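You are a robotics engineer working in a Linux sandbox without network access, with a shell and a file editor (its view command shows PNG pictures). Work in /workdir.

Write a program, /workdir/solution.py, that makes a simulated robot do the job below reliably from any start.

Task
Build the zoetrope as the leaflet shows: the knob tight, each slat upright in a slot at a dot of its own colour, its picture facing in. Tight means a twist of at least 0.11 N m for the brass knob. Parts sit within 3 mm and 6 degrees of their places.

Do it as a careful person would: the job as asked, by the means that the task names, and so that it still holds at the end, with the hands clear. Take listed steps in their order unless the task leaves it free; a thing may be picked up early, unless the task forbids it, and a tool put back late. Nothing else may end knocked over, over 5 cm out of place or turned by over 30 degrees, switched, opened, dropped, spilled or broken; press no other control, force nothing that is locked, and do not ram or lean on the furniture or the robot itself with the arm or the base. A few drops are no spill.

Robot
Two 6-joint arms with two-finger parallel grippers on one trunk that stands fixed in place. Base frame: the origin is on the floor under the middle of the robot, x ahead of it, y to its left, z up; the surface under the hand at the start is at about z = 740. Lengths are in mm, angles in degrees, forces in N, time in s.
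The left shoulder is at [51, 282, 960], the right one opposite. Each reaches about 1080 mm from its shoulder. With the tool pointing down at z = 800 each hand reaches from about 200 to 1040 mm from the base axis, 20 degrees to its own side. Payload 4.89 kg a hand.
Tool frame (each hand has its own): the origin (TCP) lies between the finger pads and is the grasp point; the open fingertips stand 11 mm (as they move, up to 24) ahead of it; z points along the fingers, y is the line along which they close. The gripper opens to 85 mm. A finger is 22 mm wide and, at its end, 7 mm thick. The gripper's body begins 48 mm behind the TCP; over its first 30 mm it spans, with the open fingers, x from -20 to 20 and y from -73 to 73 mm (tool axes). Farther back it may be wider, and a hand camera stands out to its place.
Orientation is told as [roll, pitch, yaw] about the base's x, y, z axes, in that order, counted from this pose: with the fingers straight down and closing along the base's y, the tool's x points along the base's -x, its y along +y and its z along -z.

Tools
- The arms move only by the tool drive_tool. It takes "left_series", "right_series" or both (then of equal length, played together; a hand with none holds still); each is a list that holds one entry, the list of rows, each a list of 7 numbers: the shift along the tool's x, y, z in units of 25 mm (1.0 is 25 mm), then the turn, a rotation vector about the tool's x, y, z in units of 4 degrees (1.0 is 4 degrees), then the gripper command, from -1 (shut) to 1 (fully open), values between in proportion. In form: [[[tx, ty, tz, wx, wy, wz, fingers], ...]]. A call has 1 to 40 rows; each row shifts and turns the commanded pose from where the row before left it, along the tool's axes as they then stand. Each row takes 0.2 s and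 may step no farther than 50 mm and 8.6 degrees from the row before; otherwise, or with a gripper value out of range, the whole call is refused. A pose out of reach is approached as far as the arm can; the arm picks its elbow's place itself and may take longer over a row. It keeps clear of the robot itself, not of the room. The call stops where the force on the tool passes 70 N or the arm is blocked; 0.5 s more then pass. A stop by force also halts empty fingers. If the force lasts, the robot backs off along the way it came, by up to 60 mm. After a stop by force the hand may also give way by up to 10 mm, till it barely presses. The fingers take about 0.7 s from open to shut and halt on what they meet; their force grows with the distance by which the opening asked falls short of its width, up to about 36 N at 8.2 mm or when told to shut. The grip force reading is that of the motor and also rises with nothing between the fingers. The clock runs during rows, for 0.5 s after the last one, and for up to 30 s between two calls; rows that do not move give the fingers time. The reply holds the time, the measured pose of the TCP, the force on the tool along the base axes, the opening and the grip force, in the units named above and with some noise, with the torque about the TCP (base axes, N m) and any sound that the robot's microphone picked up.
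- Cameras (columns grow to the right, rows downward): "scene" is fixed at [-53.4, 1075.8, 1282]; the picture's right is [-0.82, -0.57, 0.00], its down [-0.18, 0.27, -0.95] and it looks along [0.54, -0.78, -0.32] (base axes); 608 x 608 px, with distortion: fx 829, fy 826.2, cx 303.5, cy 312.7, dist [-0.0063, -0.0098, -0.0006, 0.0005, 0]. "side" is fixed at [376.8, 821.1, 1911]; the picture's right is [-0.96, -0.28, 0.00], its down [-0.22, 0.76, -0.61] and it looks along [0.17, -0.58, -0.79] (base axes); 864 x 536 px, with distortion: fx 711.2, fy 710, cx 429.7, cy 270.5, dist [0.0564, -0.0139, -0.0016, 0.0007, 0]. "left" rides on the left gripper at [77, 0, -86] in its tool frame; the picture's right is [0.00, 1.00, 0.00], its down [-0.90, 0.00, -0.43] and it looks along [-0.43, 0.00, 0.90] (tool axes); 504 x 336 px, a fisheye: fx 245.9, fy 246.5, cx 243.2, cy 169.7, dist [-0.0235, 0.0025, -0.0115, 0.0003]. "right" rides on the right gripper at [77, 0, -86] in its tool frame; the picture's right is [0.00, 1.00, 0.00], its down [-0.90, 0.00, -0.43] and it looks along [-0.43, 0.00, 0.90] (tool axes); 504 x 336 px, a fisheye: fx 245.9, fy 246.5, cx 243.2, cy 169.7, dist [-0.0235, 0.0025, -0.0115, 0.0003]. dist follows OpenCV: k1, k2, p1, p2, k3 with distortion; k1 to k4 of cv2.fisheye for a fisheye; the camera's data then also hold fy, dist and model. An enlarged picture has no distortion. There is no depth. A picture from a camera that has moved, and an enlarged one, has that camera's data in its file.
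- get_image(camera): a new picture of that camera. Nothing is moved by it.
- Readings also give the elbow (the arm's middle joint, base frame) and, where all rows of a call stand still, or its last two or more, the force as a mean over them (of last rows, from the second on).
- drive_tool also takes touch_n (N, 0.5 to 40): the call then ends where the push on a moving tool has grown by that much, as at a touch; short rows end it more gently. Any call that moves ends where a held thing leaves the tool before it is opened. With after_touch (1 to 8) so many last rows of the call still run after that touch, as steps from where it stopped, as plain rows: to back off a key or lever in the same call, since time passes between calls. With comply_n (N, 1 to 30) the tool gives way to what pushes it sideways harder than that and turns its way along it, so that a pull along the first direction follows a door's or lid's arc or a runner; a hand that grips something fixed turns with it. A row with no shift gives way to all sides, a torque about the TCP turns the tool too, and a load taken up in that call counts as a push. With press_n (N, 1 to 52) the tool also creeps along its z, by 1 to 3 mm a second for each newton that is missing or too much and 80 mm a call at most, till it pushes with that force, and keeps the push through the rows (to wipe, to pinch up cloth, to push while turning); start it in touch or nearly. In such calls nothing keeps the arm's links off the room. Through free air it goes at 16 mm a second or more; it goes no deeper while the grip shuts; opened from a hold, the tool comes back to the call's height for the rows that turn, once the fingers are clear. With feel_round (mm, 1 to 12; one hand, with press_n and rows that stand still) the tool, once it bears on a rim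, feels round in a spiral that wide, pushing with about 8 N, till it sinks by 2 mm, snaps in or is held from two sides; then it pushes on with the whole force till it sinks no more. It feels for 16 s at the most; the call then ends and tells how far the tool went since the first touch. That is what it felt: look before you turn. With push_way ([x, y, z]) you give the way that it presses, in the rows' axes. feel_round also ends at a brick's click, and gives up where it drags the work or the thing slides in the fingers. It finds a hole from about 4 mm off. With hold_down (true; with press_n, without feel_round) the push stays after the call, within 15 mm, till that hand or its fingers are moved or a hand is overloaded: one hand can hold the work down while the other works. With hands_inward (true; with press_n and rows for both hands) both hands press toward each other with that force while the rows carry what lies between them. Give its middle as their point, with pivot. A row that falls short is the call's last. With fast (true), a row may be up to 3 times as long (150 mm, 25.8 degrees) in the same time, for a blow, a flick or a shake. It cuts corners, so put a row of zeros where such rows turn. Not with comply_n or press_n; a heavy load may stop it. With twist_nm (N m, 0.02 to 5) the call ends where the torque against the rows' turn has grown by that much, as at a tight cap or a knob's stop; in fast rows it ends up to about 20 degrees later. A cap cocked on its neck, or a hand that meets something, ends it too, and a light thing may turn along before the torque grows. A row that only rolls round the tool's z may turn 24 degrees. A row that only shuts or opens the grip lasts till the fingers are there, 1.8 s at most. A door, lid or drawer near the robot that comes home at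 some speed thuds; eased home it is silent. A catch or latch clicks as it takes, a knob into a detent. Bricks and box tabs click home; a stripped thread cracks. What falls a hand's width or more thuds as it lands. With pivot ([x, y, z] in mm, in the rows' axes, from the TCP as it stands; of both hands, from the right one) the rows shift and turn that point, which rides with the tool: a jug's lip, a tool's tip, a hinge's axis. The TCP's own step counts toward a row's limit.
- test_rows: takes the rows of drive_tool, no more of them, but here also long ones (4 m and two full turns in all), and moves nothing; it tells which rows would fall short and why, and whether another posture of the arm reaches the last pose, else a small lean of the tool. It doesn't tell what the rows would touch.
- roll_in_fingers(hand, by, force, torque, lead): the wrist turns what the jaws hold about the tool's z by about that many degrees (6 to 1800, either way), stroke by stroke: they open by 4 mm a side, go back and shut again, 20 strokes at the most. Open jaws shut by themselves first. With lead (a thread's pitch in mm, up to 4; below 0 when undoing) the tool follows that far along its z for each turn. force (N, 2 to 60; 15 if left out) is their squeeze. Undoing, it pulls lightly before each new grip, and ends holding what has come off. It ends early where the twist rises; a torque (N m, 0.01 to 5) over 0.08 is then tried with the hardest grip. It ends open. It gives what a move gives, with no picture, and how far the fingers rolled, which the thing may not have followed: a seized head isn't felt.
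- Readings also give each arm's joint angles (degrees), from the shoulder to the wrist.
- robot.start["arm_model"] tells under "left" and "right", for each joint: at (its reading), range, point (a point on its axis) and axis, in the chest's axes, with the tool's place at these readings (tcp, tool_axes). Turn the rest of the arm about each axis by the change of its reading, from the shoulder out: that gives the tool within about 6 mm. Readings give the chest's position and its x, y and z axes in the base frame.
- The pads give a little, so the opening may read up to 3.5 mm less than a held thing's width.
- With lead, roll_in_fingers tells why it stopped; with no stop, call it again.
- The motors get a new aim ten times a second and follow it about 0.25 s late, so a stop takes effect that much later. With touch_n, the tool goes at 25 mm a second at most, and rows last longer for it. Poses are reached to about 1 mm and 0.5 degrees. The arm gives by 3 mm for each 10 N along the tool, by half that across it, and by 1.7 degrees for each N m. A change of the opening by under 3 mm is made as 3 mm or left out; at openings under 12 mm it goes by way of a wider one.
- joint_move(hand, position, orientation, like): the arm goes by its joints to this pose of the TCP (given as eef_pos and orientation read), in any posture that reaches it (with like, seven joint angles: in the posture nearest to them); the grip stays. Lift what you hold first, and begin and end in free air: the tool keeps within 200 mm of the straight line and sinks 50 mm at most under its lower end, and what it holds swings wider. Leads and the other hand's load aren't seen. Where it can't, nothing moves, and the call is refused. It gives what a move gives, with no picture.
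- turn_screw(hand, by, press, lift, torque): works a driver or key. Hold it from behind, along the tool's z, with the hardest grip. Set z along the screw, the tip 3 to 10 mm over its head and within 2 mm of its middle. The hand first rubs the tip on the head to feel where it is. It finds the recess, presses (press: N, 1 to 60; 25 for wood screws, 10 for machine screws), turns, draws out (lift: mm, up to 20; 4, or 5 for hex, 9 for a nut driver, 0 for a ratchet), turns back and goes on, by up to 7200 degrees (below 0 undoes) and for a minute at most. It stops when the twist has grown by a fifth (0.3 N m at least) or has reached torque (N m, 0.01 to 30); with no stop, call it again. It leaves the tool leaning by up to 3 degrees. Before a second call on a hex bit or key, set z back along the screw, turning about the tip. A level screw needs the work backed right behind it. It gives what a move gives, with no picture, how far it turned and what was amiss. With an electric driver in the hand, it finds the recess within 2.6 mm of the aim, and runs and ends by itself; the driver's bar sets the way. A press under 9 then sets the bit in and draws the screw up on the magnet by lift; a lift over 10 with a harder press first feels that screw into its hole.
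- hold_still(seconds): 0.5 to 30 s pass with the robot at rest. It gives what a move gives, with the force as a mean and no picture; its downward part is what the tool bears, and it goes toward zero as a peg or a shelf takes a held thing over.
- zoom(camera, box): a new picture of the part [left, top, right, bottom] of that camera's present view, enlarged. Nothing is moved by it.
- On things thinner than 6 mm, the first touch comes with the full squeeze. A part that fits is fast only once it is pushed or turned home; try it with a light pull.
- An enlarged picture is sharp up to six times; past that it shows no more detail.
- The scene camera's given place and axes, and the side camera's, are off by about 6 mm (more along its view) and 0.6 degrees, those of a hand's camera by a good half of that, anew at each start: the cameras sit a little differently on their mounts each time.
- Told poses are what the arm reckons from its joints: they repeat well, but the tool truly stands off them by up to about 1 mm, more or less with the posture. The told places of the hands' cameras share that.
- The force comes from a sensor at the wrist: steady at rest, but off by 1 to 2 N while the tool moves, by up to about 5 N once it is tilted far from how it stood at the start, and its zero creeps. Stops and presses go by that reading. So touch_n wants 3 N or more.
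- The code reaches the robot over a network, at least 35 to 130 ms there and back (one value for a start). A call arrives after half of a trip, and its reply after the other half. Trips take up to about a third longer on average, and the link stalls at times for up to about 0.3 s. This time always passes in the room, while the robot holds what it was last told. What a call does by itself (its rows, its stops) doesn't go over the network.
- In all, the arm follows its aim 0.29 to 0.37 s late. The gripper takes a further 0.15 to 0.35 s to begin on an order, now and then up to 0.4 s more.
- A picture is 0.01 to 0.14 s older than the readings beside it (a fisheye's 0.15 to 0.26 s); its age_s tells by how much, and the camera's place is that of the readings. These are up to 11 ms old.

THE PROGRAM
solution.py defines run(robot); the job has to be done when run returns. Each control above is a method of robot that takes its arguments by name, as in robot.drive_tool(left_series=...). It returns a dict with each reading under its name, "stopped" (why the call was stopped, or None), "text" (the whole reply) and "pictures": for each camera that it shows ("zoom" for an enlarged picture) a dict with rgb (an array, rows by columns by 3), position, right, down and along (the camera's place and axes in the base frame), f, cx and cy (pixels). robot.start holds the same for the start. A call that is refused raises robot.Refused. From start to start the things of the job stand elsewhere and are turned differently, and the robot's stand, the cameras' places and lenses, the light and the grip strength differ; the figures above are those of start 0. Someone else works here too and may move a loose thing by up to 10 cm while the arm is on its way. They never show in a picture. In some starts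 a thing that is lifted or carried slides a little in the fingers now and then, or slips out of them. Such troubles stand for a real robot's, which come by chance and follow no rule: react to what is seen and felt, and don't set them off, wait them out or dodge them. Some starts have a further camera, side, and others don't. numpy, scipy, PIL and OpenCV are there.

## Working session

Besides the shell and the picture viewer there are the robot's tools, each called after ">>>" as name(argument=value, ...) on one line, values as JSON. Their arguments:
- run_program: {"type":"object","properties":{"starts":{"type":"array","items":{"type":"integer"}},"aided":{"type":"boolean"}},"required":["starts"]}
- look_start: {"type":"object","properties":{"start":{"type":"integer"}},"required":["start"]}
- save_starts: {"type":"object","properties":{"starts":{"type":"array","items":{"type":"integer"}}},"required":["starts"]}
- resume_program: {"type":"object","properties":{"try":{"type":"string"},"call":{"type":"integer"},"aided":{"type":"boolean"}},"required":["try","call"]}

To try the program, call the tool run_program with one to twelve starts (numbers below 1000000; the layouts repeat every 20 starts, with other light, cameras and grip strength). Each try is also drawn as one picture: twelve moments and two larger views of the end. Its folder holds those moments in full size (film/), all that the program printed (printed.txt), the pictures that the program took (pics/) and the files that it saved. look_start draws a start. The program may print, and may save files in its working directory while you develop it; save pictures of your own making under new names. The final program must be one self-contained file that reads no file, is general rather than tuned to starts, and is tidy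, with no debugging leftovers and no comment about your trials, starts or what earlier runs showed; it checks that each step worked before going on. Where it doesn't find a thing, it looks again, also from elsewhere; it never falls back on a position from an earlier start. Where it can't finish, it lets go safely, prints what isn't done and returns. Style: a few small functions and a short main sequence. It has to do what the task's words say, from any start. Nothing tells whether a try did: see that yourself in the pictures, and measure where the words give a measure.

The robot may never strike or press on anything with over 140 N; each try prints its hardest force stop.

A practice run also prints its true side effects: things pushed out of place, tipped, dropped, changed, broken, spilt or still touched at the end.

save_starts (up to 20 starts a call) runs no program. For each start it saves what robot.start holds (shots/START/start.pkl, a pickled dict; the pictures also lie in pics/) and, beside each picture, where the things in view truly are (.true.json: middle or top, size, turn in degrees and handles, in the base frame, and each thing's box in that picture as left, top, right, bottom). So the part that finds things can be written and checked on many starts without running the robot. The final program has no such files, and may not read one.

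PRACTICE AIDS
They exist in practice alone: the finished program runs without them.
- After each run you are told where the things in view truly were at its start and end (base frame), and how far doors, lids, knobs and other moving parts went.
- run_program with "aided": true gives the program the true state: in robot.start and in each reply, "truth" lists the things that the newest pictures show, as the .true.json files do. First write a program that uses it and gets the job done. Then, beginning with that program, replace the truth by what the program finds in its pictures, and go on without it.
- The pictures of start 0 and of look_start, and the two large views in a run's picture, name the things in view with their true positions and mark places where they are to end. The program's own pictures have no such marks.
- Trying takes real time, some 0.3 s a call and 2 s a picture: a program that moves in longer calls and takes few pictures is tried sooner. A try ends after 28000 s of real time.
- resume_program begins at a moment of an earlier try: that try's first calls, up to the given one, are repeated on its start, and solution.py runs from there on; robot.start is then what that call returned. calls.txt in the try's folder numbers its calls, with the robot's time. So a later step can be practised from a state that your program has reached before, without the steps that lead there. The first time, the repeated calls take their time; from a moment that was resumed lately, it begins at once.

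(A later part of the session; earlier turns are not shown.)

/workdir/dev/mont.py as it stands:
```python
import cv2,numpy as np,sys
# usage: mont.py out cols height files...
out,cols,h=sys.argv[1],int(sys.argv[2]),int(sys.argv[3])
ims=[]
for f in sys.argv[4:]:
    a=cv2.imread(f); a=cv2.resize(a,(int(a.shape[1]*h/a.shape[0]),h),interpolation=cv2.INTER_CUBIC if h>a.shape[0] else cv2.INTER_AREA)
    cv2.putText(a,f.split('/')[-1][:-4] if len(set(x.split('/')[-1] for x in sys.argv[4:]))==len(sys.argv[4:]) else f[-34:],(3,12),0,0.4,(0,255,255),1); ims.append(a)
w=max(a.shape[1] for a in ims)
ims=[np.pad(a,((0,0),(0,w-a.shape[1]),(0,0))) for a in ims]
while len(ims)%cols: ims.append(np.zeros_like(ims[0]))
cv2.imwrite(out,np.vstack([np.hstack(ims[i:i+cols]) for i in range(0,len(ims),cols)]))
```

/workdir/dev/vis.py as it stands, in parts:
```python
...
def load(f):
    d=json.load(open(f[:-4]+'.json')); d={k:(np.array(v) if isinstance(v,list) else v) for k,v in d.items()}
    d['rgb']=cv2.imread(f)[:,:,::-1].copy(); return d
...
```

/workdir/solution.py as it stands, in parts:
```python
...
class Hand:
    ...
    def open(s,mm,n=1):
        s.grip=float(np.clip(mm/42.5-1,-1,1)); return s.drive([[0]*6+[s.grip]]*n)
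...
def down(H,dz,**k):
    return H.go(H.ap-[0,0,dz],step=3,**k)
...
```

>>> run_program(starts=[0,4,14], aided=true)

```text
start 0: the program ran to its end; ended at 204 s after 142 calls; force stops 0; side effects: none; picture: runs/008_start0/film.png
truly, at the start (base frame, mm): brass collar middle [506.0, 126.0, 758.0], turned 78.0 degrees; ball bearing middle [525.0, 250.0, 760.0], turned -90.0 degrees; ball bearing middle [525.0, 312.0, 760.0], turned -90.0 degrees; thick nylon washer middle [525.0, 372.0, 760.0], turned -90.0 degrees; black drum disc middle [695.0, -251.0, 772.0], turned 38.0 degrees; red slat middle [755.0, 261.0, 788.0], turned -90.0 degrees; orange slat middle [525.0, -112.0, 788.0], turned -90.0 degrees; yellow slat middle [665.0, 327.0, 788.0], turned -90.0 degrees; green slat middle [525.0, -310.0, 788.0], turned -90.0 degrees; blue slat middle [755.0, 393.0, 788.0], turned -90.0 degrees; purple slat middle [665.0, 195.0, 788.0], turned -90.0 degrees; red slat middle [525.0, -178.0, 788.0], turned -90.0 degrees; orange slat middle [665.0, 393.0, 788.0], turned -90.0 degrees; yellow slat middle [755.0, 327.0, 788.0], turned -90.0 degrees; green slat middle [665.0, 261.0, 788.0], turned -90.0 degrees; blue slat middle [755.0, 195.0, 788.0], turned -90.0 degrees
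truly, at the end (base frame, mm): brass collar middle [555.0, 91.0, 758.0], turned 78.0 degrees; ball bearing middle [641.0, 40.0, 792.0], turned -90.0 degrees; ball bearing middle [641.0, 40.0, 824.0], turned -90.0 degrees; thick nylon washer middle [641.0, 40.0, 833.0], turned -88.0 degrees; black drum disc middle [641.0, 40.0, 806.0], turned 38.0 degrees; red slat middle [755.0, 261.0, 788.0], turned -90.0 degrees; orange slat middle [525.0, -112.0, 788.0], turned -90.0 degrees; yellow slat middle [665.0, 327.0, 788.0], turned -90.0 degrees; green slat middle [525.0, -310.0, 788.0], turned -90.0 degrees; blue slat middle [755.0, 393.0, 788.0], turned -90.0 degrees; purple slat middle [665.0, 195.0, 788.0], turned -90.0 degrees; red slat middle [525.0, -178.0, 788.0], turned -90.0 degrees; orange slat middle [665.0, 393.0, 788.0], turned -90.0 degrees; yellow slat middle [755.0, 327.0, 788.0], turned -90.0 degrees; green slat middle [665.0, 261.0, 788.0], turned -90.0 degrees; blue slat middle [755.0, 195.0, 788.0], turned -90.0 degrees
  touch 844.1
844.0:7 844.0:13 843.9:20 843.9:26 843.9:32 843.9:38 843.8:45 None 0.0
OFF t 30.9 [640.1  39.1 877.9] [0.1, -0.2, 0.0] e [  0.1   0.  -13.3] gap 0.0 F [-3.8  1.9 17.8] T [0.12 0.13 0.01] gf 26.0 stop None
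OFF t 34.0 [639.7  39.2 922.1] [0.1, 0.0, 0.0] e [-0.3  0.1 -7.9] gap 34.1 F [ 0.  -0.1 -0.4] T [ 0.02  0.04 -0.04] gf 0.0 stop None
   truth brass collar [555.0, 91.0, 758.0] 78.0 0 [749.0, 767.0]
  touch 836.5
836.5:4 836.5:10 835.3:14 832.6:16 829.3:16 826.2:15 823.4:16 820.7:16 817.7:15 815.3:15 811.6:15 808.8:14 805.8:15 802.3:14 799.4:15 796.3:15 793.2:15 790.8:15 787.3:14 None 29.9
OFF t 79.1 [641.4  39.5 811.7] [-0.1, -0.2, 0.0] e [ 0.   0.  -4.2] gap 29.9 F [ 0.1 -1.7  6. ] T [ 0.05  0.02 -0.01] gf 36.0 stop None
   truth ball bearing [641.0, 40.0, 792.0] -90.0 0 [788.0, 797.0]
  touch 790.7
790.6:4 None 43.6
   truth black drum disc [640.0, 41.0, 806.0] 38.0 0 [791.0, 821.0]
  touch 839.8
839.8:7 838.7:11 837.5:15 836.1:18 833.4:18 830.1:17 827.6:17 823.8:18 821.5:18 818.5:18 None 29.7
OFF t 156.6 [641.5  39.8 846.4] [-0.1, -0.4, 0.0] e [ 0.   0.  -5.3] gap 29.7 F [0.8 0.4 8.1] T [-0.01 -0.04 -0.01] gf 36.3 stop None
   truth ball bearing [640.0, 40.0, 842.0] -90.0 1 [837.0, 846.0]
  touch 852.5
848.4:1 845.9:2 845.9:7 845.9:13 845.9:19 844.0:22 842.0:22 840.1:25 838.0:28 837.9:33 837.5:38 836.2:42 826.0:29 None 24.0
OFF t 200.9 [641.   39.5 852.6] [-0.2, -0.1, -0.1] e [ 0.   0.  -8.8] gap 24.0 F [ 0.  -2.2  8.9] T [ 0.04 -0.08 -0.02] gf 35.8 stop None
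OFF t 203.7 [641.2  39.6 925.9] [-0.1, 0.2, 0.0] e [ 0.2  0.1 -4.1] gap 37.6 F [ 0.2 -0.2 -0.1] T [-0.01  0.06 -0.02] gf 0.1 stop None
   truth thick nylon washer [641.0, 40.0, 833.0] -88.0 0 [828.0, 838.0]

start 4: the program ran to its end; ended at 242 s after 163 calls; force stops 0; side effects: none; picture: runs/008_start4/film.png
truly, at the start (base frame, mm): brass collar middle [381.0, -48.0, 758.0], turned 112.0 degrees; ball bearing middle [475.0, 100.0, 760.0], turned -90.0 degrees; ball bearing middle [475.0, 162.0, 760.0], turned -90.0 degrees; thick nylon washer middle [475.0, 222.0, 760.0], turned -90.0 degrees; black drum disc middle [665.0, -398.0, 772.0], turned 60.0 degrees; red slat middle [705.0, 111.0, 788.0], turned -90.0 degrees; orange slat middle [475.0, -262.0, 788.0], turned -90.0 degrees; yellow slat middle [615.0, 177.0, 788.0], turned -90.0 degrees; green slat middle [475.0, -460.0, 788.0], turned -90.0 degrees; blue slat middle [705.0, 243.0, 788.0], turned -90.0 degrees; purple slat middle [615.0, 45.0, 788.0], turned -90.0 degrees; red slat middle [475.0, -328.0, 788.0], turned -90.0 degrees; orange slat middle [615.0, 243.0, 788.0], turned -90.0 degrees; yellow slat middle [705.0, 177.0, 788.0], turned -90.0 degrees; green slat middle [615.0, 111.0, 788.0], turned -90.0 degrees; blue slat middle [705.0, 45.0, 788.0], turned -90.0 degrees
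truly, at the end (base frame, mm): brass collar middle [591.0, -111.0, 784.0], turned 109.0 degrees; ball bearing middle [591.0, -110.0, 799.0], turned -90.0 degrees; ball bearing middle [591.0, -111.0, 829.0], turned -90.0 degrees; thick nylon washer middle [591.0, -110.0, 838.0], turned -90.0 degrees; black drum disc middle [591.0, -110.0, 814.0], turned 60.0 degrees; red slat middle [705.0, 111.0, 788.0], turned -90.0 degrees; orange slat middle [475.0, -262.0, 788.0], turned -90.0 degrees; yellow slat middle [615.0, 177.0, 788.0], turned -90.0 degrees; green slat middle [475.0, -460.0, 788.0], turned -90.0 degrees; blue slat middle [705.0, 243.0, 788.0], turned -90.0 degrees; purple slat middle [615.0, 45.0, 788.0], turned -90.0 degrees; red slat middle [475.0, -328.0, 788.0], turned -90.0 degrees; orange slat middle [615.0, 243.0, 788.0], turned -90.0 degrees; yellow slat middle [705.0, 177.0, 788.0], turned -90.0 degrees; green slat middle [615.0, 111.0, 788.0], turned -90.0 degrees; blue slat middle [705.0, 45.0, 788.0], turned -90.0 degrees
.0:13 774.9:19 772.5:20 771.3:21 None 19.2
OFF t 33.4 [ 590.7 -110.4  805.3] [-0.1, -0.2, 0.1] e [-0.4  0.3 -6.3] gap 19.2 F [-2.6  2.6 10.9] T [-0.12 -0.08 -0.01] gf 34.8 stop None
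OFF t 36.7 [ 590.6 -110.4  924.7] [-0.1, -0.2, 0.0] e [ 0.  -0.1 -5.3] gap 33.9 F [-0.3  0.3 -0.4] T [-0.04 -0.03 -0.03] gf 0.0 stop None
   truth brass collar [590.0, -110.0, 784.0] 109.0 0 [775.0, 793.0]
  touch 838.8
838.8:7 838.7:13 836.7:14 836.0:19 832.9:18 830.7:19 827.2:19 824.6:19 821.1:19 818.3:19 815.5:19 812.0:19 809.5:19 798.0:3 797.6:8 796.0:12 795.5:16 791.0:14 790.9:20 790.9:25 790.6:32 790.6:38 790.6:44 None 25.9
OFF t 90.4 [ 590.7 -110.4  815. ] [-0.2, -0.4, 0.1] e [  0.1   0.  -13.3] gap 25.9 F [-2.1  4.3 17.7] T [-0.02 -0.08  0.03] gf 28.7 stop None
OFF t 94.0 [ 590.6 -110.3  922.1] [-0.4, 0.1, 0.1] e [ 0.   0.1 -7.9] gap 44.0 F [-0.4  0.4 -0.6] T [-0.03 -0.06 -0.03] gf 0.1 stop None
   truth ball bearing [590.0, -110.0, 841.0] -91.0 5 [835.0, 847.0]
  touch 840.8
840.8:4 840.8:10 840.7:16 840.3:22 838.6:23 835.8:24 834.8:27 832.5:30 830.9:31 829.2:35 822.4:28 819.3:28 816.4:28 812.6:26 810.3:27 806.9:27 804.3:27 801.2:27 798.2:27 795.5:27 792.1:27 None 44.0
OFF t 148.8 [ 592.  -109.7  825.8] [0.1, -0.5, 0.0] e [ 0.   0.  -8.2] gap 44.0 F [1.  0.4 9.2] T [-0.02 -0.13  0.01] gf 34.4 stop None
OFF t 152.4 [ 590.4 -110.   924.8] [0.0, 0.0, 0.0] e [-1.6 -0.3 -5.2] gap 60.5 F [ 0.3  0.5 -0.3] T [-0.08  0.04 -0.01] gf 0.0 stop None
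   truth black drum disc [591.0, -109.0, 814.0] 60.0 1 [797.0, 831.0]
  touch 839.4
839.4:7 839.0:12 837.5:14 837.0:19 834.3:19 831.4:19 828.4:19 825.5:19 824.7:24 824.6:29 824.6:35 824.5:41 824.3:47 None 29.6
OFF t 196.0 [ 591.2 -110.6  852.2] [-0.1, 0.0, 0.1] e [  0.    0.  -14.1] gap 29.6 F [-0.2  1.4 19.3] T [ 0.06  0.19 -0.04] gf 35.1 stop None
OFF t 199.0 [ 589.6 -110.2  920.7] [-0.1, 0.1, 0.1] e [-1.6  0.4 -9.3] gap 44.5 F [ 0.3  0.5 -0.8] T [-0.03  0.05 -0.03] gf 0.1 stop None
   truth ball bearing [591.0, -110.0, 842.0] -90.0 1 [837.0, 846.0]
  touch 845.8
845.7:7 845.7:13 845.7:19 844.7:23 842.4:24 840.8:28 839.7:29 837.4:31 833.9:30 831.1:30 830.5:35 830.4:41 830.2:47 None 24.0
OFF t 238.5 [ 590.4 -110.9  857.1] [-0.2, -0.3, 0.1] e [  0.1   0.  -14. ] gap 24.0 F [-0.9  1.  19.3] T [0.07 0.   0.01] gf 34.2 stop None
OFF t 241.4 [ 590.4 -110.8  919.7] [0.1, 0.2, 0.1] e [  0.1   0.1 -10.3] gap 38.1 F [-0.1  0.1 -0.6] T [ 0.02  0.01 -0.01] gf 0.0 stop None
   truth thick nylon washer [591.0, -110.0, 838.0] -90.0 1 [834.0, 843.0]

start 14: the program ran to its end; ended at 199 s after 138 calls; force stops 0; side effects: none; picture: runs/008_start14/film.png
truly, at the start (base frame, mm): brass collar middle [554.0, 343.0, 758.0], turned -178.0 degrees; ball bearing middle [525.0, 150.0, 760.0], turned -90.0 degrees; ball bearing middle [525.0, 212.0, 760.0], turned -90.0 degrees; thick nylon washer middle [525.0, 272.0, 760.0], turned -90.0 degrees; black drum disc middle [690.0, -340.0, 772.0], turned 165.0 degrees; red slat middle [755.0, 161.0, 788.0], turned -90.0 degrees; orange slat middle [525.0, -212.0, 788.0], turned -90.0 degrees; yellow slat middle [665.0, 227.0, 788.0], turned -90.0 degrees; green slat middle [525.0, -410.0, 788.0], turned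 -90.0 degrees; blue slat middle [755.0, 293.0, 788.0], turned -90.0 degrees; purple slat middle [665.0, 95.0, 788.0], turned -90.0 degrees; red slat middle [525.0, -278.0, 788.0], turned -90.0 degrees; orange slat middle [665.0, 293.0, 788.0], turned -90.0 degrees; yellow slat middle [755.0, 227.0, 788.0], turned -90.0 degrees; green slat middle [665.0, 161.0, 788.0], turned -90.0 degrees; blue slat middle [755.0, 95.0, 788.0], turned -90.0 degrees
truly, at the end (base frame, mm): brass collar middle [587.0, 287.0, 758.0], turned -176.0 degrees; ball bearing middle [641.0, -60.0, 795.0], turned -91.0 degrees; ball bearing middle [641.0, -60.0, 825.0], turned -90.0 degrees; thick nylon washer middle [641.0, -60.0, 834.0], turned -90.0 degrees; black drum disc middle [641.0, -60.0, 809.0], turned 165.0 degrees; red slat middle [755.0, 161.0, 788.0], turned -90.0 degrees; orange slat middle [525.0, -212.0, 788.0], turned -90.0 degrees; yellow slat middle [665.0, 227.0, 788.0], turned -90.0 degrees; green slat middle [525.0, -410.0, 788.0], turned -90.0 degrees; blue slat middle [755.0, 293.0, 788.0], turned -90.0 degrees; purple slat middle [665.0, 95.0, 788.0], turned -90.0 degrees; red slat middle [525.0, -278.0, 788.0], turned -90.0 degrees; orange slat middle [665.0, 293.0, 788.0], turned -90.0 degrees; yellow slat middle [755.0, 227.0, 788.0], turned -90.0 degrees; green slat middle [665.0, 161.0, 788.0], turned -90.0 degrees; blue slat middle [755.0, 95.0, 788.0], turned -90.0 degrees
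  touch 843.6
843.5:7 843.5:12 843.5:18 843.4:24 843.4:30 843.3:36 843.3:42 843.3:48 None 0.0
OFF t 32.3 [639.7 -60.4 877.4] [-0.1, -0.2, 0.1] e [  0.1   0.  -14.3] gap 0.0 F [-3.8  3.1 20.7] T [0.14 0.2  0.02] gf 22.0 stop None
OFF t 35.3 [640.1 -60.5 920.3] [-0.1, 0.0, 0.1] e [ 0.4 -0.1 -9.7] gap 33.9 F [-0.2 -0.4 -0.3] T [ 0.05 -0.05  0.  ] gf 0.1 stop None
   truth brass collar [587.0, 287.0, 758.0] -176.0 0 [749.0, 767.0]
  touch 837.4
837.2:2 837.2:7 837.2:13 835.1:15 832.5:17 830.1:18 826.1:15 823.5:16 820.9:16 818.5:16 815.2:16 811.9:17 809.3:16 806.1:16 802.5:17 799.9:15 796.9:16 793.5:16 791.3:16 787.9:16 None 29.6
OFF t 81.9 [641.8 -60.6 812.3] [-0.3, -0.4, 0.1] e [-0.1  0.1 -4.9] gap 29.6 F [ 3.3 -1.3  6.6] T [ 0.05 -0.09  0.02] gf 31.4 stop None
   truth ball bearing [640.0, -61.0, 799.0] -91.0 0 [795.0, 804.0]
  touch 799.4
799.3:5 799.3:11 798.2:15 794.8:15 None 42.5
OFF t 120.6 [640.3 -59.9 828.6] [0.0, -0.1, -0.1] e [-0.1  0.  -4.4] gap 42.5 F [1.  0.6 6.1] T [0.07 0.02 0.  ] gf 31.4 stop None
   truth black drum disc [640.0, -59.0, 809.0] 165.0 0 [794.0, 825.0]
  touch 836.9
836.9:2 836.9:9 836.8:15 835.3:16 832.5:17 829.5:17 826.6:16 822.8:16 821.5:18 820.0:22 None 30.0
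OFF t 162.1 [640.6 -59.6 848. ] [0.0, 0.0, 0.1] e [ 0.   0.  -6.5] gap 30.0 F [ 2.3 -1.4  8.5] T [-0.03  0.06  0.01] gf 31.6 stop None
   truth ball bearing [641.0, -60.0, 826.0] -90.0 0 [821.0, 830.0]
OFF t 166.5 [640.7 -59.8 926. ] [0.0, 0.0, 0.1] e [ 0.2 -0.2 -4. ] gap 43.7 F [-0.3  0.7 -0.5] T [-0.1  -0.04 -0.01] gf 0.0 stop None
  touch 840.0
836.4:0 833.8:0 830.5:-0 830.1:5 830.1:12 830.1:16 829.1:21 None 24.2
OFF t 196.2 [640.6 -60.6 855.9] [0.0, -0.1, 0.1] e [ 0.1  0.  -6.4] gap 24.2 F [-2.4  1.8  7.7] T [-0.01 -0.06  0.01] gf 31.6 stop None
OFF t 199.0 [640.4 -60.3 925.8] [0.0, 0.0, 0.1] e [-0.2  0.3 -4.2] gap 37.8 F [-0.4 -0.3 -1.1] T [ 0.04 -0.04  0.  ] gf 0.0 stop None
   truth thick nylon washer [641.0, -60.0, 834.0] -90.0 0 [829.0, 838.0]
```

```bash
cd /workdir
mkdir -p dev/src; cat > dev/src/10_core.py <<'E'
"""Builds the zoetrope in the leaflet's order: collar, bearing, disc, bearing, washer, knob, twelve slats.

Everything is found with the two hand cameras, which are first calibrated on a ball bearing.
Lengths are in mm, angles in degrees, forces in N; places are in the base frame unless said otherwise.
"""
import itertools
from dataclasses import dataclass

import cv2
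import numpy as np
from scipy.ndimage import map_coordinates
from scipy.optimize import least_squares
from scipy.spatial.transform import Rotation

X, Y, Z = np.eye(3)
POINTING_DOWN = np.diag([-1.0, 1.0, -1.0])
MAT_GUESS = 749.0
TRAVEL_Z = 975.0
WRIST_RANGE = 165.0


class Trouble(Exception):
    """A step did not work."""


# ---------------------------------------------------------------- geometry

def turn(vector):
    """Rotation matrix of a rotation vector in degrees."""
    return Rotation.from_rotvec(np.asarray(vector, float), degrees=True).as_matrix()


def turn_of(matrix):
    return Rotation.from_matrix(matrix).as_rotvec(degrees=True)


def tool(yaw=0.0, pitch=0.0, roll=0.0):
    """Tool axes for an orientation as the robot tells it."""
    return turn(yaw * Z) @ turn(pitch * Y) @ turn(roll * X) @ POINTING_DOWN


def wrap(angle, period=360.0):
    return (angle + period / 2) % period - period / 2


def bearing_of(vector):
    """Direction of a vector seen from above."""
    return np.degrees(np.arctan2(vector[1], vector[0]))


def yaw_of(axes):
    """Yaw of tool axes once their lean is taken out."""
    return bearing_of(-(swing(axes[:, 2], -Z) @ axes)[:, 0])


def swing(a, b):
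    """The smallest rotation that takes direction a to direction b."""
    axis = np.cross(a, b)
    return turn(unit(axis) * np.degrees(np.arctan2(np.linalg.norm(axis), a @ b)))


def unit(vectors):
    return vectors / (np.linalg.norm(vectors, axis=-1, keepdims=True) + 1e-12)


def spokes(angles):
    """Level unit vectors at these angles."""
    angles = np.radians(angles)
    return np.stack([np.cos(angles), np.sin(angles), 0 * angles], -1)


def at_height(point, z):
    return np.array([point[0], point[1], z])


def apart(a, b):
    """Level distance between two places."""
    return float(np.hypot(a[0] - b[0], a[1] - b[1]))


@dataclass
class Pose:
    place: np.ndarray
    axes: np.ndarray

    def __call__(self, points):
        """Points of this frame, in its parent frame."""
        return np.asarray(points, float) @ self.axes.T + self.place

    def __matmul__(self, other):
        return Pose(self(other.place), self.axes @ other.axes)

    def inverse(self):
        return Pose(-self.place @ self.axes, self.axes.T)

    def nudged(self, change):
        """Shifted by change[:3] and turned by change[3:], along and about its own axes."""
        return self @ Pose(np.asarray(change[:3], float), turn(change[3:]))

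    @property
    def tilt(self):
        return float(np.degrees(np.arccos(np.clip(self.axes[2, 2], -1, 1))))


def upright(place, yaw=0.0):
    return Pose(np.asarray(place, float), turn(yaw * Z))


# ---------------------------------------------------------------- pictures

class Picture:
    """An enlarged (distortion-free) picture of a hand's camera."""

    def __init__(self, shot, hand):
        self.rgb = shot["rgb"]
        self.focal = shot["f"]
        self.middle = np.array([shot["cx"], shot["cy"]])
        self.told = Pose(np.array(shot["position"]), np.stack([shot["right"], shot["down"], shot["along"]], 1))
        self.hand = hand
        self.tool = hand.pose
        self.gap = hand.gap
        self.correct(hand.camera_error)

    def correct(self, camera_error):
        self.camera = self.told.nudged(camera_error)

    def pixels(self, points):
        local = (np.asarray(points, float) - self.camera.place) @ self.camera.axes
        return local[..., :2] / np.maximum(local[..., 2:], 1.0) * self.focal + self.middle

    def on_level(self, pixels, z):
        """Where the rays through these pixels reach the height z."""
        flat = (np.asarray(pixels, float) - self.middle) / self.focal
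        rays = np.concatenate([flat, np.ones_like(flat[..., :1])], -1) @ self.camera.axes.T
        return self.camera.place + rays * (z - self.camera.place[2]) / np.minimum(rays[..., 2:], -1e-3)

    def scale(self, point):
        """Pixels per mm at this place."""
        return self.focal / max((point - self.camera.place) @ self.camera.axes[:, 2], 1.0)

    def holds(self, points):
        pixels = self.pixels(points)
        return np.all((pixels > 2) & (pixels < np.array(self.rgb.shape[1::-1]) - 3), axis=-1)


# ---------------------------------------------------------------- hands

class Hand:
    """One arm: keeps track of its commanded pose (aim), moves it, and takes pictures."""

    def __init__(self, robot, side):
        self.robot, self.side = robot, side
        self.fingers = 1.0
        self.camera_error = np.zeros(6)
        self.read(robot.start)
        self.aim = self.pose
        self.lens = robot.start["pictures"][side]
        self.camera_mount = self.pose.inverse() @ Picture(self.lens, self).told
        model = robot.start["arm_model"][side]
        self.shoulder = np.array(model["point"][0]) + robot.start["chest position"]
        self.wrist_offset = (np.array(model["tcp"]) - model["point"][0]) @ model["axis"][1]

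    def read(self, reply):
        roll, pitch, yaw = reply[self.side + "_orientation"]
        self.pose = Pose(np.array(reply[self.side + "_eef_pos"], float), tool(yaw, pitch, roll))
        self.gap = reply[self.side + "_finger_gap"]
        self.force = np.array(reply[self.side + "_force"])
        self.torque = np.array(reply[self.side + "_wrist_torque"])
        self.stopped = reply["stopped"]
        self.text = reply["text"]
        note_reply(self, reply)  #dbg

    def heading(self, place):
        """The yaw at which the wrist is in the middle of its range."""
        out = (place - self.shoulder)[:2]
        return bearing_of(out) - np.degrees(np.arcsin(np.clip(self.wrist_offset / np.linalg.norm(out), -1, 1)))

    def wrist(self, pose):
        return wrap(yaw_of(pose.axes) - self.heading(pose.place))

    def rows(self, poses, step=45.0):
        """Rows from the aim through these poses; turns go the way that the wrist allows."""
        rows, here = [], self.aim
        for goal in poses:
            start = here
            spin = self.heading(goal.place) + self.wrist(goal) - self.heading(start.place) - self.wrist(start)
            lean = turn_of((turn(spin * Z) @ start.axes).T @ goal.axes)
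            count = int(np.ceil(max(np.linalg.norm(goal.place - start.place) / step,
                                    (abs(spin) + np.linalg.norm(lean)) / 8.4, 1)))
            for share in np.arange(1, count + 1) / count:
                pose = Pose(start.place + share * (goal.place - start.place),
                            turn(share * spin * Z) @ start.axes @ turn(share * lean))
                change = here.inverse() @ pose
                rows.append([*(change.place / 25).tolist(), *(turn_of(change.axes) / 4).tolist(), self.fingers])
                here = pose
        return rows

    def rest(self, count):
        return [[0.0] * 6 + [self.fingers]] * count

    def drive(self, rows, **options):
        for first in range(0, len(rows), 40):
            note_call(self, rows[first:first + 40], options)  #dbg
            self.read(self.robot.drive_tool(**{self.side + "_series": [rows[first:first + 40]]}, **options))
            if self.stopped:
                break

    def move(self, *poses, step=45.0):
        """Through free air."""
        self.drive(self.rows(poses, step) + self.rest(2))
        self.aim = poses[-1]
        miss = self.pose.inverse() @ self.aim
        if np.linalg.norm(miss.place) > 2.0 or np.linalg.norm(turn_of(miss.axes)) > 0.7 or self.stopped:
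            self.aim = self.pose
        if np.linalg.norm(miss.place) > 20.0 or np.linalg.norm(turn_of(miss.axes)) > 6.0 or self.stopped:
            raise Trouble(f"the {self.side} hand did not get to {np.round(poses[-1].place)}")

    def travel(self, goal):
        """Up, across above everything on the mat, and down."""
        height = max(TRAVEL_Z, min(self.aim.place[2], goal.place[2]))
        rise = Pose(at_height(self.aim.place, max(height, self.aim.place[2])), self.aim.axes)
        self.move(rise, Pose(at_height(goal.place, max(height, goal.place[2])), goal.axes), goal)

    def park(self):
        self.travel(Pose(np.array([400.0, self.shoulder[1] * 1.25, 1080.0]), tool()))

    def grip(self, opening):
        self.fingers = float(np.clip(opening / 42.5 - 1, -1, 1))
        self.drive(self.rest(1))

    def zoom(self, box):
        width, height = self.lens["rgb"].shape[1::-1]
        left, top, right, bottom = np.clip(box, 0, [width, height] * 2).astype(int).tolist()
        if right - left < 20 or bottom - top < 20:
            raise Trouble("the camera does not face what it should look at")
        reply = self.robot.zoom(camera=self.side, box=[left, top, right, bottom])
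        self.read(reply)
        return keep(Picture(reply["pictures"]["zoom"], self))  #dbg
        return Picture(reply["pictures"]["zoom"], self)

    def look(self, place, radius):
        """An enlarged picture of a ball of this radius round the place."""
        local = (self.pose @ self.camera_mount).nudged(self.camera_error).inverse()(place)
        off_axis = np.arctan2(np.hypot(*local[:2]), local[2])
        pixel = unit(local[:2]) * off_axis * self.lens["f"] + [self.lens["cx"], self.lens["cy"]]
        half = max(np.arctan(radius / np.linalg.norm(local)) * self.lens["f"], 36)
        return self.zoom([*(pixel - half), *(pixel + half)])
E
cat > dev/dbg.py <<'E'
import pickle as _pickle, sys as _sys, json as _json
_LOG=open('debug.txt','w'); _PICS=[]; _TRUTH=[None]; _TIME=[0]
def dbg(*a):
    _LOG.write('%.1f '%_TIME[0]+' '.join(str(np.round(x,2)) if isinstance(x,(np.ndarray,float)) else str(x) for x in a)+'\n'); _LOG.flush()
_CALL=['']
def note_call(h,rows,o): _CALL[0]='%d rows %s'%(len(rows),o or '')
def note_reply(h,r):
    _TIME[0]=r['time']
    if r.get('truth'): _TRUTH[0]=r['truth']
    if not r.get('pictures'):
        dbg('   .',h.side[0],_CALL[0],r[h.side+'_eef_pos'],r[h.side+'_orientation'],'gap',h.gap,'F',r[h.side+'_force'],'T',r[h.side+'_wrist_torque'],(h.stopped or '')[:110], '|'.join(l for l in r['text'].split('\n') if not l.startswith(('left','right','chest','time','stopped')))[:300])
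    _CALL[0]=''
def keep(p):
    f=_sys._getframe(2); names=[]
    while f and len(names)<5: names.append(f.f_code.co_name); f=f.f_back
    p.n=len(_PICS)
    _PICS.append(dict(tag='<'.join(names),side=p.hand.side,jpg=cv2.imencode('.png',p.rgb)[1],f=p.focal,middle=p.middle,told=(p.told.place,p.told.axes),tool=(p.tool.place,p.tool.axes),gap=p.gap,err=np.array(p.hand.camera_error),truth=_TRUTH[0],time=_TIME[0]))
    dbg('   pic',p.n,_PICS[-1]['tag']); return p
def dump(**k): _pickle.dump(dict(pics=_PICS,**k),open('log.pkl','wb'))
E
cat > dev/build.py <<'E'
import sys,glob
final='--final' in sys.argv
extra=[a for a in sys.argv[1:] if not a.startswith('--')]
src=''
for f in sorted(glob.glob('/workdir/dev/src/*.py')): src+=open(f).read().rstrip('\n')+'\n\n\n'
src=src.rstrip('\n')+'\n'
if final: src=''.join(l for l in src.splitlines(True) if not l.rstrip().endswith('#dbg'))
else:
    open('/workdir/dev/lib.py','w').write(src+'\ndef dbg(*a): pass\n')
    src+='\n'+open('/workdir/dev/dbg.py').read()
    for f in extra: src+='\n'+open(f).read()
open('/workdir/solution.py','w').write(src)
E
cat > dev/t_survey.py <<'E'
def run(robot):
    H={s:Hand(robot,s) for s in('left','right')}
    H['right'].park()
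    for side,ys in(('left',(420,140)),('right',(-140,-420))):
        h=H[side]
        for j,y in enumerate(ys):
            for x in (380,600,820)[::(-1)**j]:
                h.travel(Pose(np.array([x,y,1080.]),tool())); h.zoom([95,0,395,215])
        h.park()
    dump(truth=robot.start.get('truth'))
E
python3 dev/build.py dev/t_survey.py
```

```text
(no output)
```

>>> run_program(starts=[21,25,29,30,36,37], aided=true)

```text
start 21: the program crashed; ended at 6 s after 3 calls; force stops 0; side effects: none; picture: runs/009_start21/film.png
truly, at the start (base frame, mm): brass collar middle [818.0, -99.0, 758.0], turned -159.0 degrees; ball bearing middle [575.0, 200.0, 760.0], turned -90.0 degrees; ball bearing middle [575.0, 262.0, 760.0], turned -90.0 degrees; thick nylon washer middle [575.0, 322.0, 760.0], turned -90.0 degrees; black drum disc middle [714.0, -345.0, 770.0], turned -92.0 degrees; red slat middle [805.0, 211.0, 788.0], turned -90.0 degrees; orange slat middle [575.0, -162.0, 788.0], turned -90.0 degrees; yellow slat middle [715.0, 277.0, 788.0], turned -90.0 degrees; green slat middle [575.0, -360.0, 788.0], turned -90.0 degrees; blue slat middle [805.0, 343.0, 788.0], turned -90.0 degrees; purple slat middle [715.0, 145.0, 788.0], turned -90.0 degrees; red slat middle [575.0, -228.0, 788.0], turned -90.0 degrees; orange slat middle [715.0, 343.0, 788.0], turned -90.0 degrees; yellow slat middle [805.0, 277.0, 788.0], turned -90.0 degrees; green slat middle [715.0, 211.0, 788.0], turned -90.0 degrees; blue slat middle [805.0, 145.0, 788.0], turned -90.0 degrees
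truly, at the end (base frame, mm): brass collar middle [818.0, -99.0, 758.0], turned -159.0 degrees; ball bearing middle [575.0, 200.0, 760.0], turned -90.0 degrees; ball bearing middle [575.0, 262.0, 760.0], turned -90.0 degrees; thick nylon washer middle [575.0, 322.0, 760.0], turned -90.0 degrees; black drum disc middle [714.0, -345.0, 770.0], turned -92.0 degrees; red slat middle [805.0, 211.0, 788.0], turned -90.0 degrees; orange slat middle [575.0, -162.0, 788.0], turned -90.0 degrees; yellow slat middle [715.0, 277.0, 788.0], turned -90.0 degrees; green slat middle [575.0, -360.0, 788.0], turned -90.0 degrees; blue slat middle [805.0, 343.0, 788.0], turned -90.0 degrees; purple slat middle [715.0, 145.0, 788.0], turned -90.0 degrees; red slat middle [575.0, -228.0, 788.0], turned -90.0 degrees; orange slat middle [715.0, 343.0, 788.0], turned -90.0 degrees; yellow slat middle [805.0, 277.0, 788.0], turned -90.0 degrees; green slat middle [715.0, 211.0, 788.0], turned -90.0 degrees; blue slat middle [805.0, 145.0, 788.0], turned -90.0 degrees
Traceback (most recent call last):
  File "solution.py", line 276, in run
    h.travel(Pose(np.array([x,y,1080.]),tool())); h.zoom([95,0,395,215])
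                                                  ~~~~~~^^^^^^^^^^^^^^^^
  File "solution.py", line 237, in zoom
    self.read(reply)
    ~~~~~~~~~^^^^^^^
  File "solution.py", line 164, in read
    roll, pitch, yaw = reply[self.side + "_orientation"]
                       ~~~~~^^^^^^^^^^^^^^^^^^^^^^^^^^^^
KeyError: 'left_orientation'

start 25: the program crashed; ended at 6 s after 3 calls; force stops 0; side effects: none; picture: runs/009_start25/film.png
truly, at the start (base frame, mm): brass collar middle [656.0, 74.0, 758.0], turned 175.0 degrees; ball bearing middle [675.0, 200.0, 760.0], turned -90.0 degrees; ball bearing middle [675.0, 262.0, 760.0], turned -90.0 degrees; thick nylon washer middle [675.0, 322.0, 760.0], turned -90.0 degrees; black drum disc middle [792.0, -190.0, 771.0], turned 180.0 degrees; red slat middle [905.0, 211.0, 788.0], turned -90.0 degrees; orange slat middle [675.0, -162.0, 788.0], turned -90.0 degrees; yellow slat middle [815.0, 277.0, 788.0], turned -90.0 degrees; green slat middle [675.0, -360.0, 788.0], turned -90.0 degrees; blue slat middle [905.0, 343.0, 788.0], turned -90.0 degrees; purple slat middle [815.0, 145.0, 788.0], turned -90.0 degrees; red slat middle [675.0, -228.0, 788.0], turned -90.0 degrees; orange slat middle [815.0, 343.0, 788.0], turned -90.0 degrees; yellow slat middle [905.0, 277.0, 788.0], turned -90.0 degrees; green slat middle [815.0, 211.0, 788.0], turned -90.0 degrees; blue slat middle [905.0, 145.0, 788.0], turned -90.0 degrees
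truly, at the end (base frame, mm): brass collar middle [656.0, 74.0, 758.0], turned 175.0 degrees; ball bearing middle [675.0, 200.0, 760.0], turned -90.0 degrees; ball bearing middle [675.0, 262.0, 760.0], turned -90.0 degrees; thick nylon washer middle [675.0, 322.0, 760.0], turned -90.0 degrees; black drum disc middle [792.0, -190.0, 771.0], turned 180.0 degrees; red slat middle [905.0, 211.0, 788.0], turned -90.0 degrees; orange slat middle [675.0, -162.0, 788.0], turned -90.0 degrees; yellow slat middle [815.0, 277.0, 788.0], turned -90.0 degrees; green slat middle [675.0, -360.0, 788.0], turned -90.0 degrees; blue slat middle [905.0, 343.0, 788.0], turned -90.0 degrees; purple slat middle [815.0, 145.0, 788.0], turned -90.0 degrees; red slat middle [675.0, -228.0, 788.0], turned -90.0 degrees; orange slat middle [815.0, 343.0, 788.0], turned -90.0 degrees; yellow slat middle [905.0, 277.0, 788.0], turned -90.0 degrees; green slat middle [815.0, 211.0, 788.0], turned -90.0 degrees; blue slat middle [905.0, 145.0, 788.0], turned -90.0 degrees
Traceback (most recent call last):
  File "solution.py", line 276, in run
    h.travel(Pose(np.array([x,y,1080.]),tool())); h.zoom([95,0,395,215])
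                                                  ~~~~~~^^^^^^^^^^^^^^^^
  File "solution.py", line 237, in zoom
    self.read(reply)
    ~~~~~~~~~^^^^^^^
  File "solution.py", line 164, in read
    roll, pitch, yaw = reply[self.side + "_orientation"]
                       ~~~~~^^^^^^^^^^^^^^^^^^^^^^^^^^^^
KeyError: 'left_orientation'

start 29: the program crashed; ended at 6 s after 3 calls; force stops 0; side effects: none; picture: runs/009_start29/film.png
truly, at the start (base frame, mm): brass collar middle [664.0, 279.0, 758.0], turned -115.0 degrees; ball bearing middle [475.0, 150.0, 760.0], turned -90.0 degrees; ball bearing middle [475.0, 212.0, 760.0], turned -90.0 degrees; thick nylon washer middle [475.0, 272.0, 760.0], turned -90.0 degrees; black drum disc middle [664.0, -277.0, 772.0], turned 96.0 degrees; red slat middle [705.0, 161.0, 788.0], turned -90.0 degrees; orange slat middle [475.0, -212.0, 788.0], turned -90.0 degrees; yellow slat middle [615.0, 227.0, 788.0], turned -90.0 degrees; green slat middle [475.0, -410.0, 788.0], turned -90.0 degrees; blue slat middle [705.0, 293.0, 788.0], turned -90.0 degrees; purple slat middle [615.0, 95.0, 788.0], turned -90.0 degrees; red slat middle [475.0, -278.0, 788.0], turned -90.0 degrees; orange slat middle [615.0, 293.0, 788.0], turned -90.0 degrees; yellow slat middle [705.0, 227.0, 788.0], turned -90.0 degrees; green slat middle [615.0, 161.0, 788.0], turned -90.0 degrees; blue slat middle [705.0, 95.0, 788.0], turned -90.0 degrees
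truly, at the end (base frame, mm): brass collar middle [664.0, 279.0, 758.0], turned -115.0 degrees; ball bearing middle [475.0, 150.0, 760.0], turned -90.0 degrees; ball bearing middle [475.0, 212.0, 760.0], turned -90.0 degrees; thick nylon washer middle [475.0, 272.0, 760.0], turned -90.0 degrees; black drum disc middle [664.0, -277.0, 772.0], turned 96.0 degrees; red slat middle [705.0, 161.0, 788.0], turned -90.0 degrees; orange slat middle [475.0, -212.0, 788.0], turned -90.0 degrees; yellow slat middle [615.0, 227.0, 788.0], turned -90.0 degrees; green slat middle [475.0, -410.0, 788.0], turned -90.0 degrees; blue slat middle [705.0, 293.0, 788.0], turned -90.0 degrees; purple slat middle [615.0, 95.0, 788.0], turned -90.0 degrees; red slat middle [475.0, -278.0, 788.0], turned -90.0 degrees; orange slat middle [615.0, 293.0, 788.0], turned -90.0 degrees; yellow slat middle [705.0, 227.0, 788.0], turned -90.0 degrees; green slat middle [615.0, 161.0, 788.0], turned -90.0 degrees; blue slat middle [705.0, 95.0, 788.0], turned -90.0 degrees
Traceback (most recent call last):
  File "solution.py", line 276, in run
    h.travel(Pose(np.array([x,y,1080.]),tool())); h.zoom([95,0,395,215])
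                                                  ~~~~~~^^^^^^^^^^^^^^^^
  File "solution.py", line 237, in zoom
    self.read(reply)
    ~~~~~~~~~^^^^^^^
  File "solution.py", line 164, in read
    roll, pitch, yaw = reply[self.side + "_orientation"]
                       ~~~~~^^^^^^^^^^^^^^^^^^^^^^^^^^^^
KeyError: 'left_orientation'

start 30: the program crashed; ended at 6 s after 3 calls; force stops 0; side effects: none; picture: runs/009_start30/film.png
truly, at the start (base frame, mm): brass collar middle [823.0, 68.0, 758.0], turned -124.0 degrees; ball bearing middle [625.0, 150.0, 760.0], turned -90.0 degrees; ball bearing middle [625.0, 212.0, 760.0], turned -90.0 degrees; thick nylon washer middle [625.0, 272.0, 760.0], turned -90.0 degrees; black drum disc middle [830.0, -232.0, 770.0], turned -88.0 degrees; red slat middle [855.0, 161.0, 788.0], turned -90.0 degrees; orange slat middle [625.0, -212.0, 788.0], turned -90.0 degrees; yellow slat middle [765.0, 227.0, 788.0], turned -90.0 degrees; green slat middle [625.0, -410.0, 788.0], turned -90.0 degrees; blue slat middle [855.0, 293.0, 788.0], turned -90.0 degrees; purple slat middle [765.0, 95.0, 788.0], turned -90.0 degrees; red slat middle [625.0, -278.0, 788.0], turned -90.0 degrees; orange slat middle [765.0, 293.0, 788.0], turned -90.0 degrees; yellow slat middle [855.0, 227.0, 788.0], turned -90.0 degrees; green slat middle [765.0, 161.0, 788.0], turned -90.0 degrees; blue slat middle [855.0, 95.0, 788.0], turned -90.0 degrees
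truly, at the end (base frame, mm): brass collar middle [823.0, 68.0, 758.0], turned -124.0 degrees; ball bearing middle [625.0, 150.0, 760.0], turned -90.0 degrees; ball bearing middle [625.0, 212.0, 760.0], turned -90.0 degrees; thick nylon washer middle [625.0, 272.0, 760.0], turned -90.0 degrees; black drum disc middle [830.0, -232.0, 770.0], turned -88.0 degrees; red slat middle [855.0, 161.0, 788.0], turned -90.0 degrees; orange slat middle [625.0, -212.0, 788.0], turned -90.0 degrees; yellow slat middle [765.0, 227.0, 788.0], turned -90.0 degrees; green slat middle [625.0, -410.0, 788.0], turned -90.0 degrees; blue slat middle [855.0, 293.0, 788.0], turned -90.0 degrees; purple slat middle [765.0, 95.0, 788.0], turned -90.0 degrees; red slat middle [625.0, -278.0, 788.0], turned -90.0 degrees; orange slat middle [765.0, 293.0, 788.0], turned -90.0 degrees; yellow slat middle [855.0, 227.0, 788.0], turned -90.0 degrees; green slat middle [765.0, 161.0, 788.0], turned -90.0 degrees; blue slat middle [855.0, 95.0, 788.0], turned -90.0 degrees
Traceback (most recent call last):
  File "solution.py", line 276, in run
    h.travel(Pose(np.array([x,y,1080.]),tool())); h.zoom([95,0,395,215])
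                                                  ~~~~~~^^^^^^^^^^^^^^^^
  File "solution.py", line 237, in zoom
    self.read(reply)
    ~~~~~~~~~^^^^^^^
  File "solution.py", line 164, in read
    roll, pitch, yaw = reply[self.side + "_orientation"]
                       ~~~~~^^^^^^^^^^^^^^^^^^^^^^^^^^^^
KeyError: 'left_orientation'

start 36: the program crashed; ended at 6 s after 3 calls; force stops 0; side effects: none; picture: runs/009_start36/film.png
truly, at the start (base frame, mm): brass collar middle [507.0, 157.0, 750.0], turned 86.0 degrees; ball bearing middle [625.0, 100.0, 760.0], turned -90.0 degrees; ball bearing middle [625.0, 162.0, 760.0], turned -90.0 degrees; thick nylon washer middle [625.0, 222.0, 760.0], turned -90.0 degrees; black drum disc middle [777.0, -411.0, 772.0], turned 157.0 degrees; red slat middle [855.0, 111.0, 788.0], turned -90.0 degrees; orange slat middle [625.0, -262.0, 788.0], turned -90.0 degrees; yellow slat middle [765.0, 177.0, 788.0], turned -90.0 degrees; green slat middle [625.0, -460.0, 788.0], turned -90.0 degrees; blue slat middle [855.0, 243.0, 788.0], turned -90.0 degrees; purple slat middle [765.0, 45.0, 788.0], turned -90.0 degrees; red slat middle [625.0, -328.0, 788.0], turned -90.0 degrees; orange slat middle [765.0, 243.0, 788.0], turned -90.0 degrees; yellow slat middle [855.0, 177.0, 788.0], turned -90.0 degrees; green slat middle [765.0, 111.0, 788.0], turned -90.0 degrees; blue slat middle [855.0, 45.0, 788.0], turned -90.0 degrees
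truly, at the end (base frame, mm): brass collar middle [507.0, 157.0, 750.0], turned 86.0 degrees; ball bearing middle [625.0, 100.0, 760.0], turned -90.0 degrees; ball bearing middle [625.0, 162.0, 760.0], turned -90.0 degrees; thick nylon washer middle [625.0, 222.0, 760.0], turned -90.0 degrees; black drum disc middle [777.0, -411.0, 772.0], turned 157.0 degrees; red slat middle [855.0, 111.0, 788.0], turned -90.0 degrees; orange slat middle [625.0, -262.0, 788.0], turned -90.0 degrees; yellow slat middle [765.0, 177.0, 788.0], turned -90.0 degrees; green slat middle [625.0, -460.0, 788.0], turned -90.0 degrees; blue slat middle [855.0, 243.0, 788.0], turned -90.0 degrees; purple slat middle [765.0, 45.0, 788.0], turned -90.0 degrees; red slat middle [625.0, -328.0, 788.0], turned -90.0 degrees; orange slat middle [765.0, 243.0, 788.0], turned -90.0 degrees; yellow slat middle [855.0, 177.0, 788.0], turned -90.0 degrees; green slat middle [765.0, 111.0, 788.0], turned -90.0 degrees; blue slat middle [855.0, 45.0, 788.0], turned -90.0 degrees
Traceback (most recent call last):
  File "solution.py", line 276, in run
    h.travel(Pose(np.array([x,y,1080.]),tool())); h.zoom([95,0,395,215])
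                                                  ~~~~~~^^^^^^^^^^^^^^^^
  File "solution.py", line 237, in zoom
    self.read(reply)
    ~~~~~~~~~^^^^^^^
  File "solution.py", line 164, in read
    roll, pitch, yaw = reply[self.side + "_orientation"]
                       ~~~~~^^^^^^^^^^^^^^^^^^^^^^^^^^^^
KeyError: 'left_orientation'

start 37: the program crashed; ended at 6 s after 3 calls; force stops 0; side effects: none; picture: runs/009_start37/film.png
truly, at the start (base frame, mm): brass collar middle [753.0, 247.0, 758.0], turned -109.0 degrees; ball bearing middle [575.0, 250.0, 760.0], turned -90.0 degrees; ball bearing middle [575.0, 312.0, 760.0], turned -90.0 degrees; thick nylon washer middle [575.0, 372.0, 760.0], turned -90.0 degrees; black drum disc middle [794.0, -149.0, 771.0], turned 103.0 degrees; red slat middle [805.0, 261.0, 788.0], turned -90.0 degrees; orange slat middle [575.0, -112.0, 788.0], turned -90.0 degrees; yellow slat middle [715.0, 327.0, 788.0], turned -90.0 degrees; green slat middle [575.0, -310.0, 788.0], turned -90.0 degrees; blue slat middle [805.0, 393.0, 788.0], turned -90.0 degrees; purple slat middle [715.0, 195.0, 788.0], turned -90.0 degrees; red slat middle [575.0, -178.0, 788.0], turned -90.0 degrees; orange slat middle [715.0, 393.0, 788.0], turned -90.0 degrees; yellow slat middle [805.0, 327.0, 788.0], turned -90.0 degrees; green slat middle [715.0, 261.0, 788.0], turned -90.0 degrees; blue slat middle [805.0, 195.0, 788.0], turned -90.0 degrees
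truly, at the end (base frame, mm): brass collar middle [753.0, 247.0, 758.0], turned -109.0 degrees; ball bearing middle [575.0, 250.0, 760.0], turned -90.0 degrees; ball bearing middle [575.0, 312.0, 760.0], turned -90.0 degrees; thick nylon washer middle [575.0, 372.0, 760.0], turned -90.0 degrees; black drum disc middle [794.0, -149.0, 771.0], turned 103.0 degrees; red slat middle [805.0, 261.0, 788.0], turned -90.0 degrees; orange slat middle [575.0, -112.0, 788.0], turned -90.0 degrees; yellow slat middle [715.0, 327.0, 788.0], turned -90.0 degrees; green slat middle [575.0, -310.0, 788.0], turned -90.0 degrees; blue slat middle [805.0, 393.0, 788.0], turned -90.0 degrees; purple slat middle [715.0, 195.0, 788.0], turned -90.0 degrees; red slat middle [575.0, -178.0, 788.0], turned -90.0 degrees; orange slat middle [715.0, 393.0, 788.0], turned -90.0 degrees; yellow slat middle [805.0, 327.0, 788.0], turned -90.0 degrees; green slat middle [715.0, 261.0, 788.0], turned -90.0 degrees; blue slat middle [805.0, 195.0, 788.0], turned -90.0 degrees
Traceback (most recent call last):
  File "solution.py", line 276, in run
    h.travel(Pose(np.array([x,y,1080.]),tool())); h.zoom([95,0,395,215])
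                                                  ~~~~~~^^^^^^^^^^^^^^^^
  File "solution.py", line 237, in zoom
    self.read(reply)
    ~~~~~~~~~^^^^^^^
  File "solution.py", line 164, in read
    roll, pitch, yaw = reply[self.side + "_orientation"]
                       ~~~~~^^^^^^^^^^^^^^^^^^^^^^^^^^^^
KeyError: 'left_orientation'
```

```bash
cd /workdir; d=$(ls -d runs/*start36 | tail -1); echo $d; python3 dev/mont.py pics/m.png 6 330 $(ls $d/pics/*zoom.png); cat $(ls $d/pics/*zoom.json | head -1)
```

```text
runs/009_start36
{"position": [304.2, 420.9, 1165.3], "right": [0.0008, 1.0, 0.0003], "down": [0.9024, -0.0008, 0.4309], "along": [0.4309, -0.0001, -0.9024], "f": 274.4, "cx": 247.2, "cy": 365.1, "age_s": 0.195}
```

View /workdir/pics/m.png

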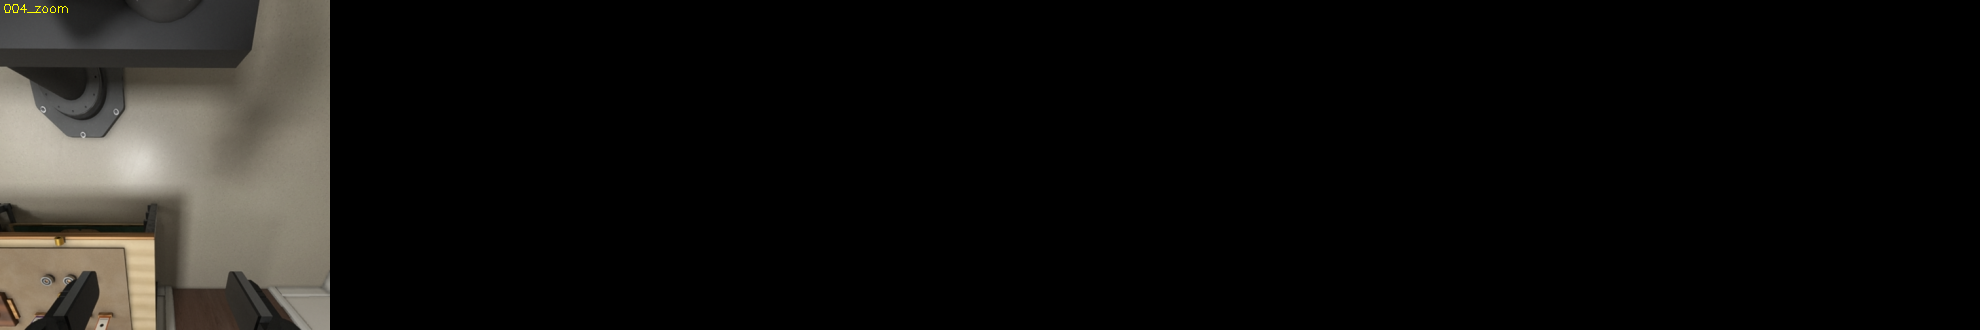

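```bash
cd /workdir
python3 - <<'E'
s=open('dev/src/10_core.py').read()
s=s.replace("""        self.read(reply)
        return keep""","""        note_truth(reply)  #dbg
        return keep""")
open('dev/src/10_core.py','w').write(s)
open('dev/dbg.py','a').write("def note_truth(r):\n    if r.get('truth'): _TRUTH[0]=r['truth']\n")
import pickle,numpy as np
L=pickle.load(open('runs/006_start4/log.pkl','rb'))
for l in L[::4]: print(l['hand'],np.round(l['R'].T@(l['pic']['position']-l['p']),2),np.round(l['R'].T@l['pic']['along'],4))
E
sed -i 's/\[95,0,395,215\]/[125,25,361,215]/; s/(380,600,820)/(420,620,820)/' dev/t_survey.py; python3 dev/build.py dev/t_survey.py
```

```text
left [ 76.1   0.9 -85.4] [-4.297e-01 -5.000e-04  9.030e-01]
left [ 75.94   1.   -85.14] [-4.304e-01 -7.000e-04  9.027e-01]
right [ 77.24  -0.66 -86.97] [-4.306e-01  1.000e-04  9.025e-01]
right [ 77.31  -0.65 -87.02] [-4.304e-01 -8.000e-04  9.027e-01]
right [ 77.25  -0.71 -86.63] [-4.293e-01 -1.000e-04  9.032e-01]
right [ 77.28  -0.52 -86.94] [-4.297e-01  6.000e-04  9.030e-01]
right [ 77.08  -0.45 -86.98] [-4.290e-01 -2.000e-04  9.033e-01]
left [ 76.15   1.28 -85.67] [-4.292e-01 -9.000e-04  9.033e-01]
```

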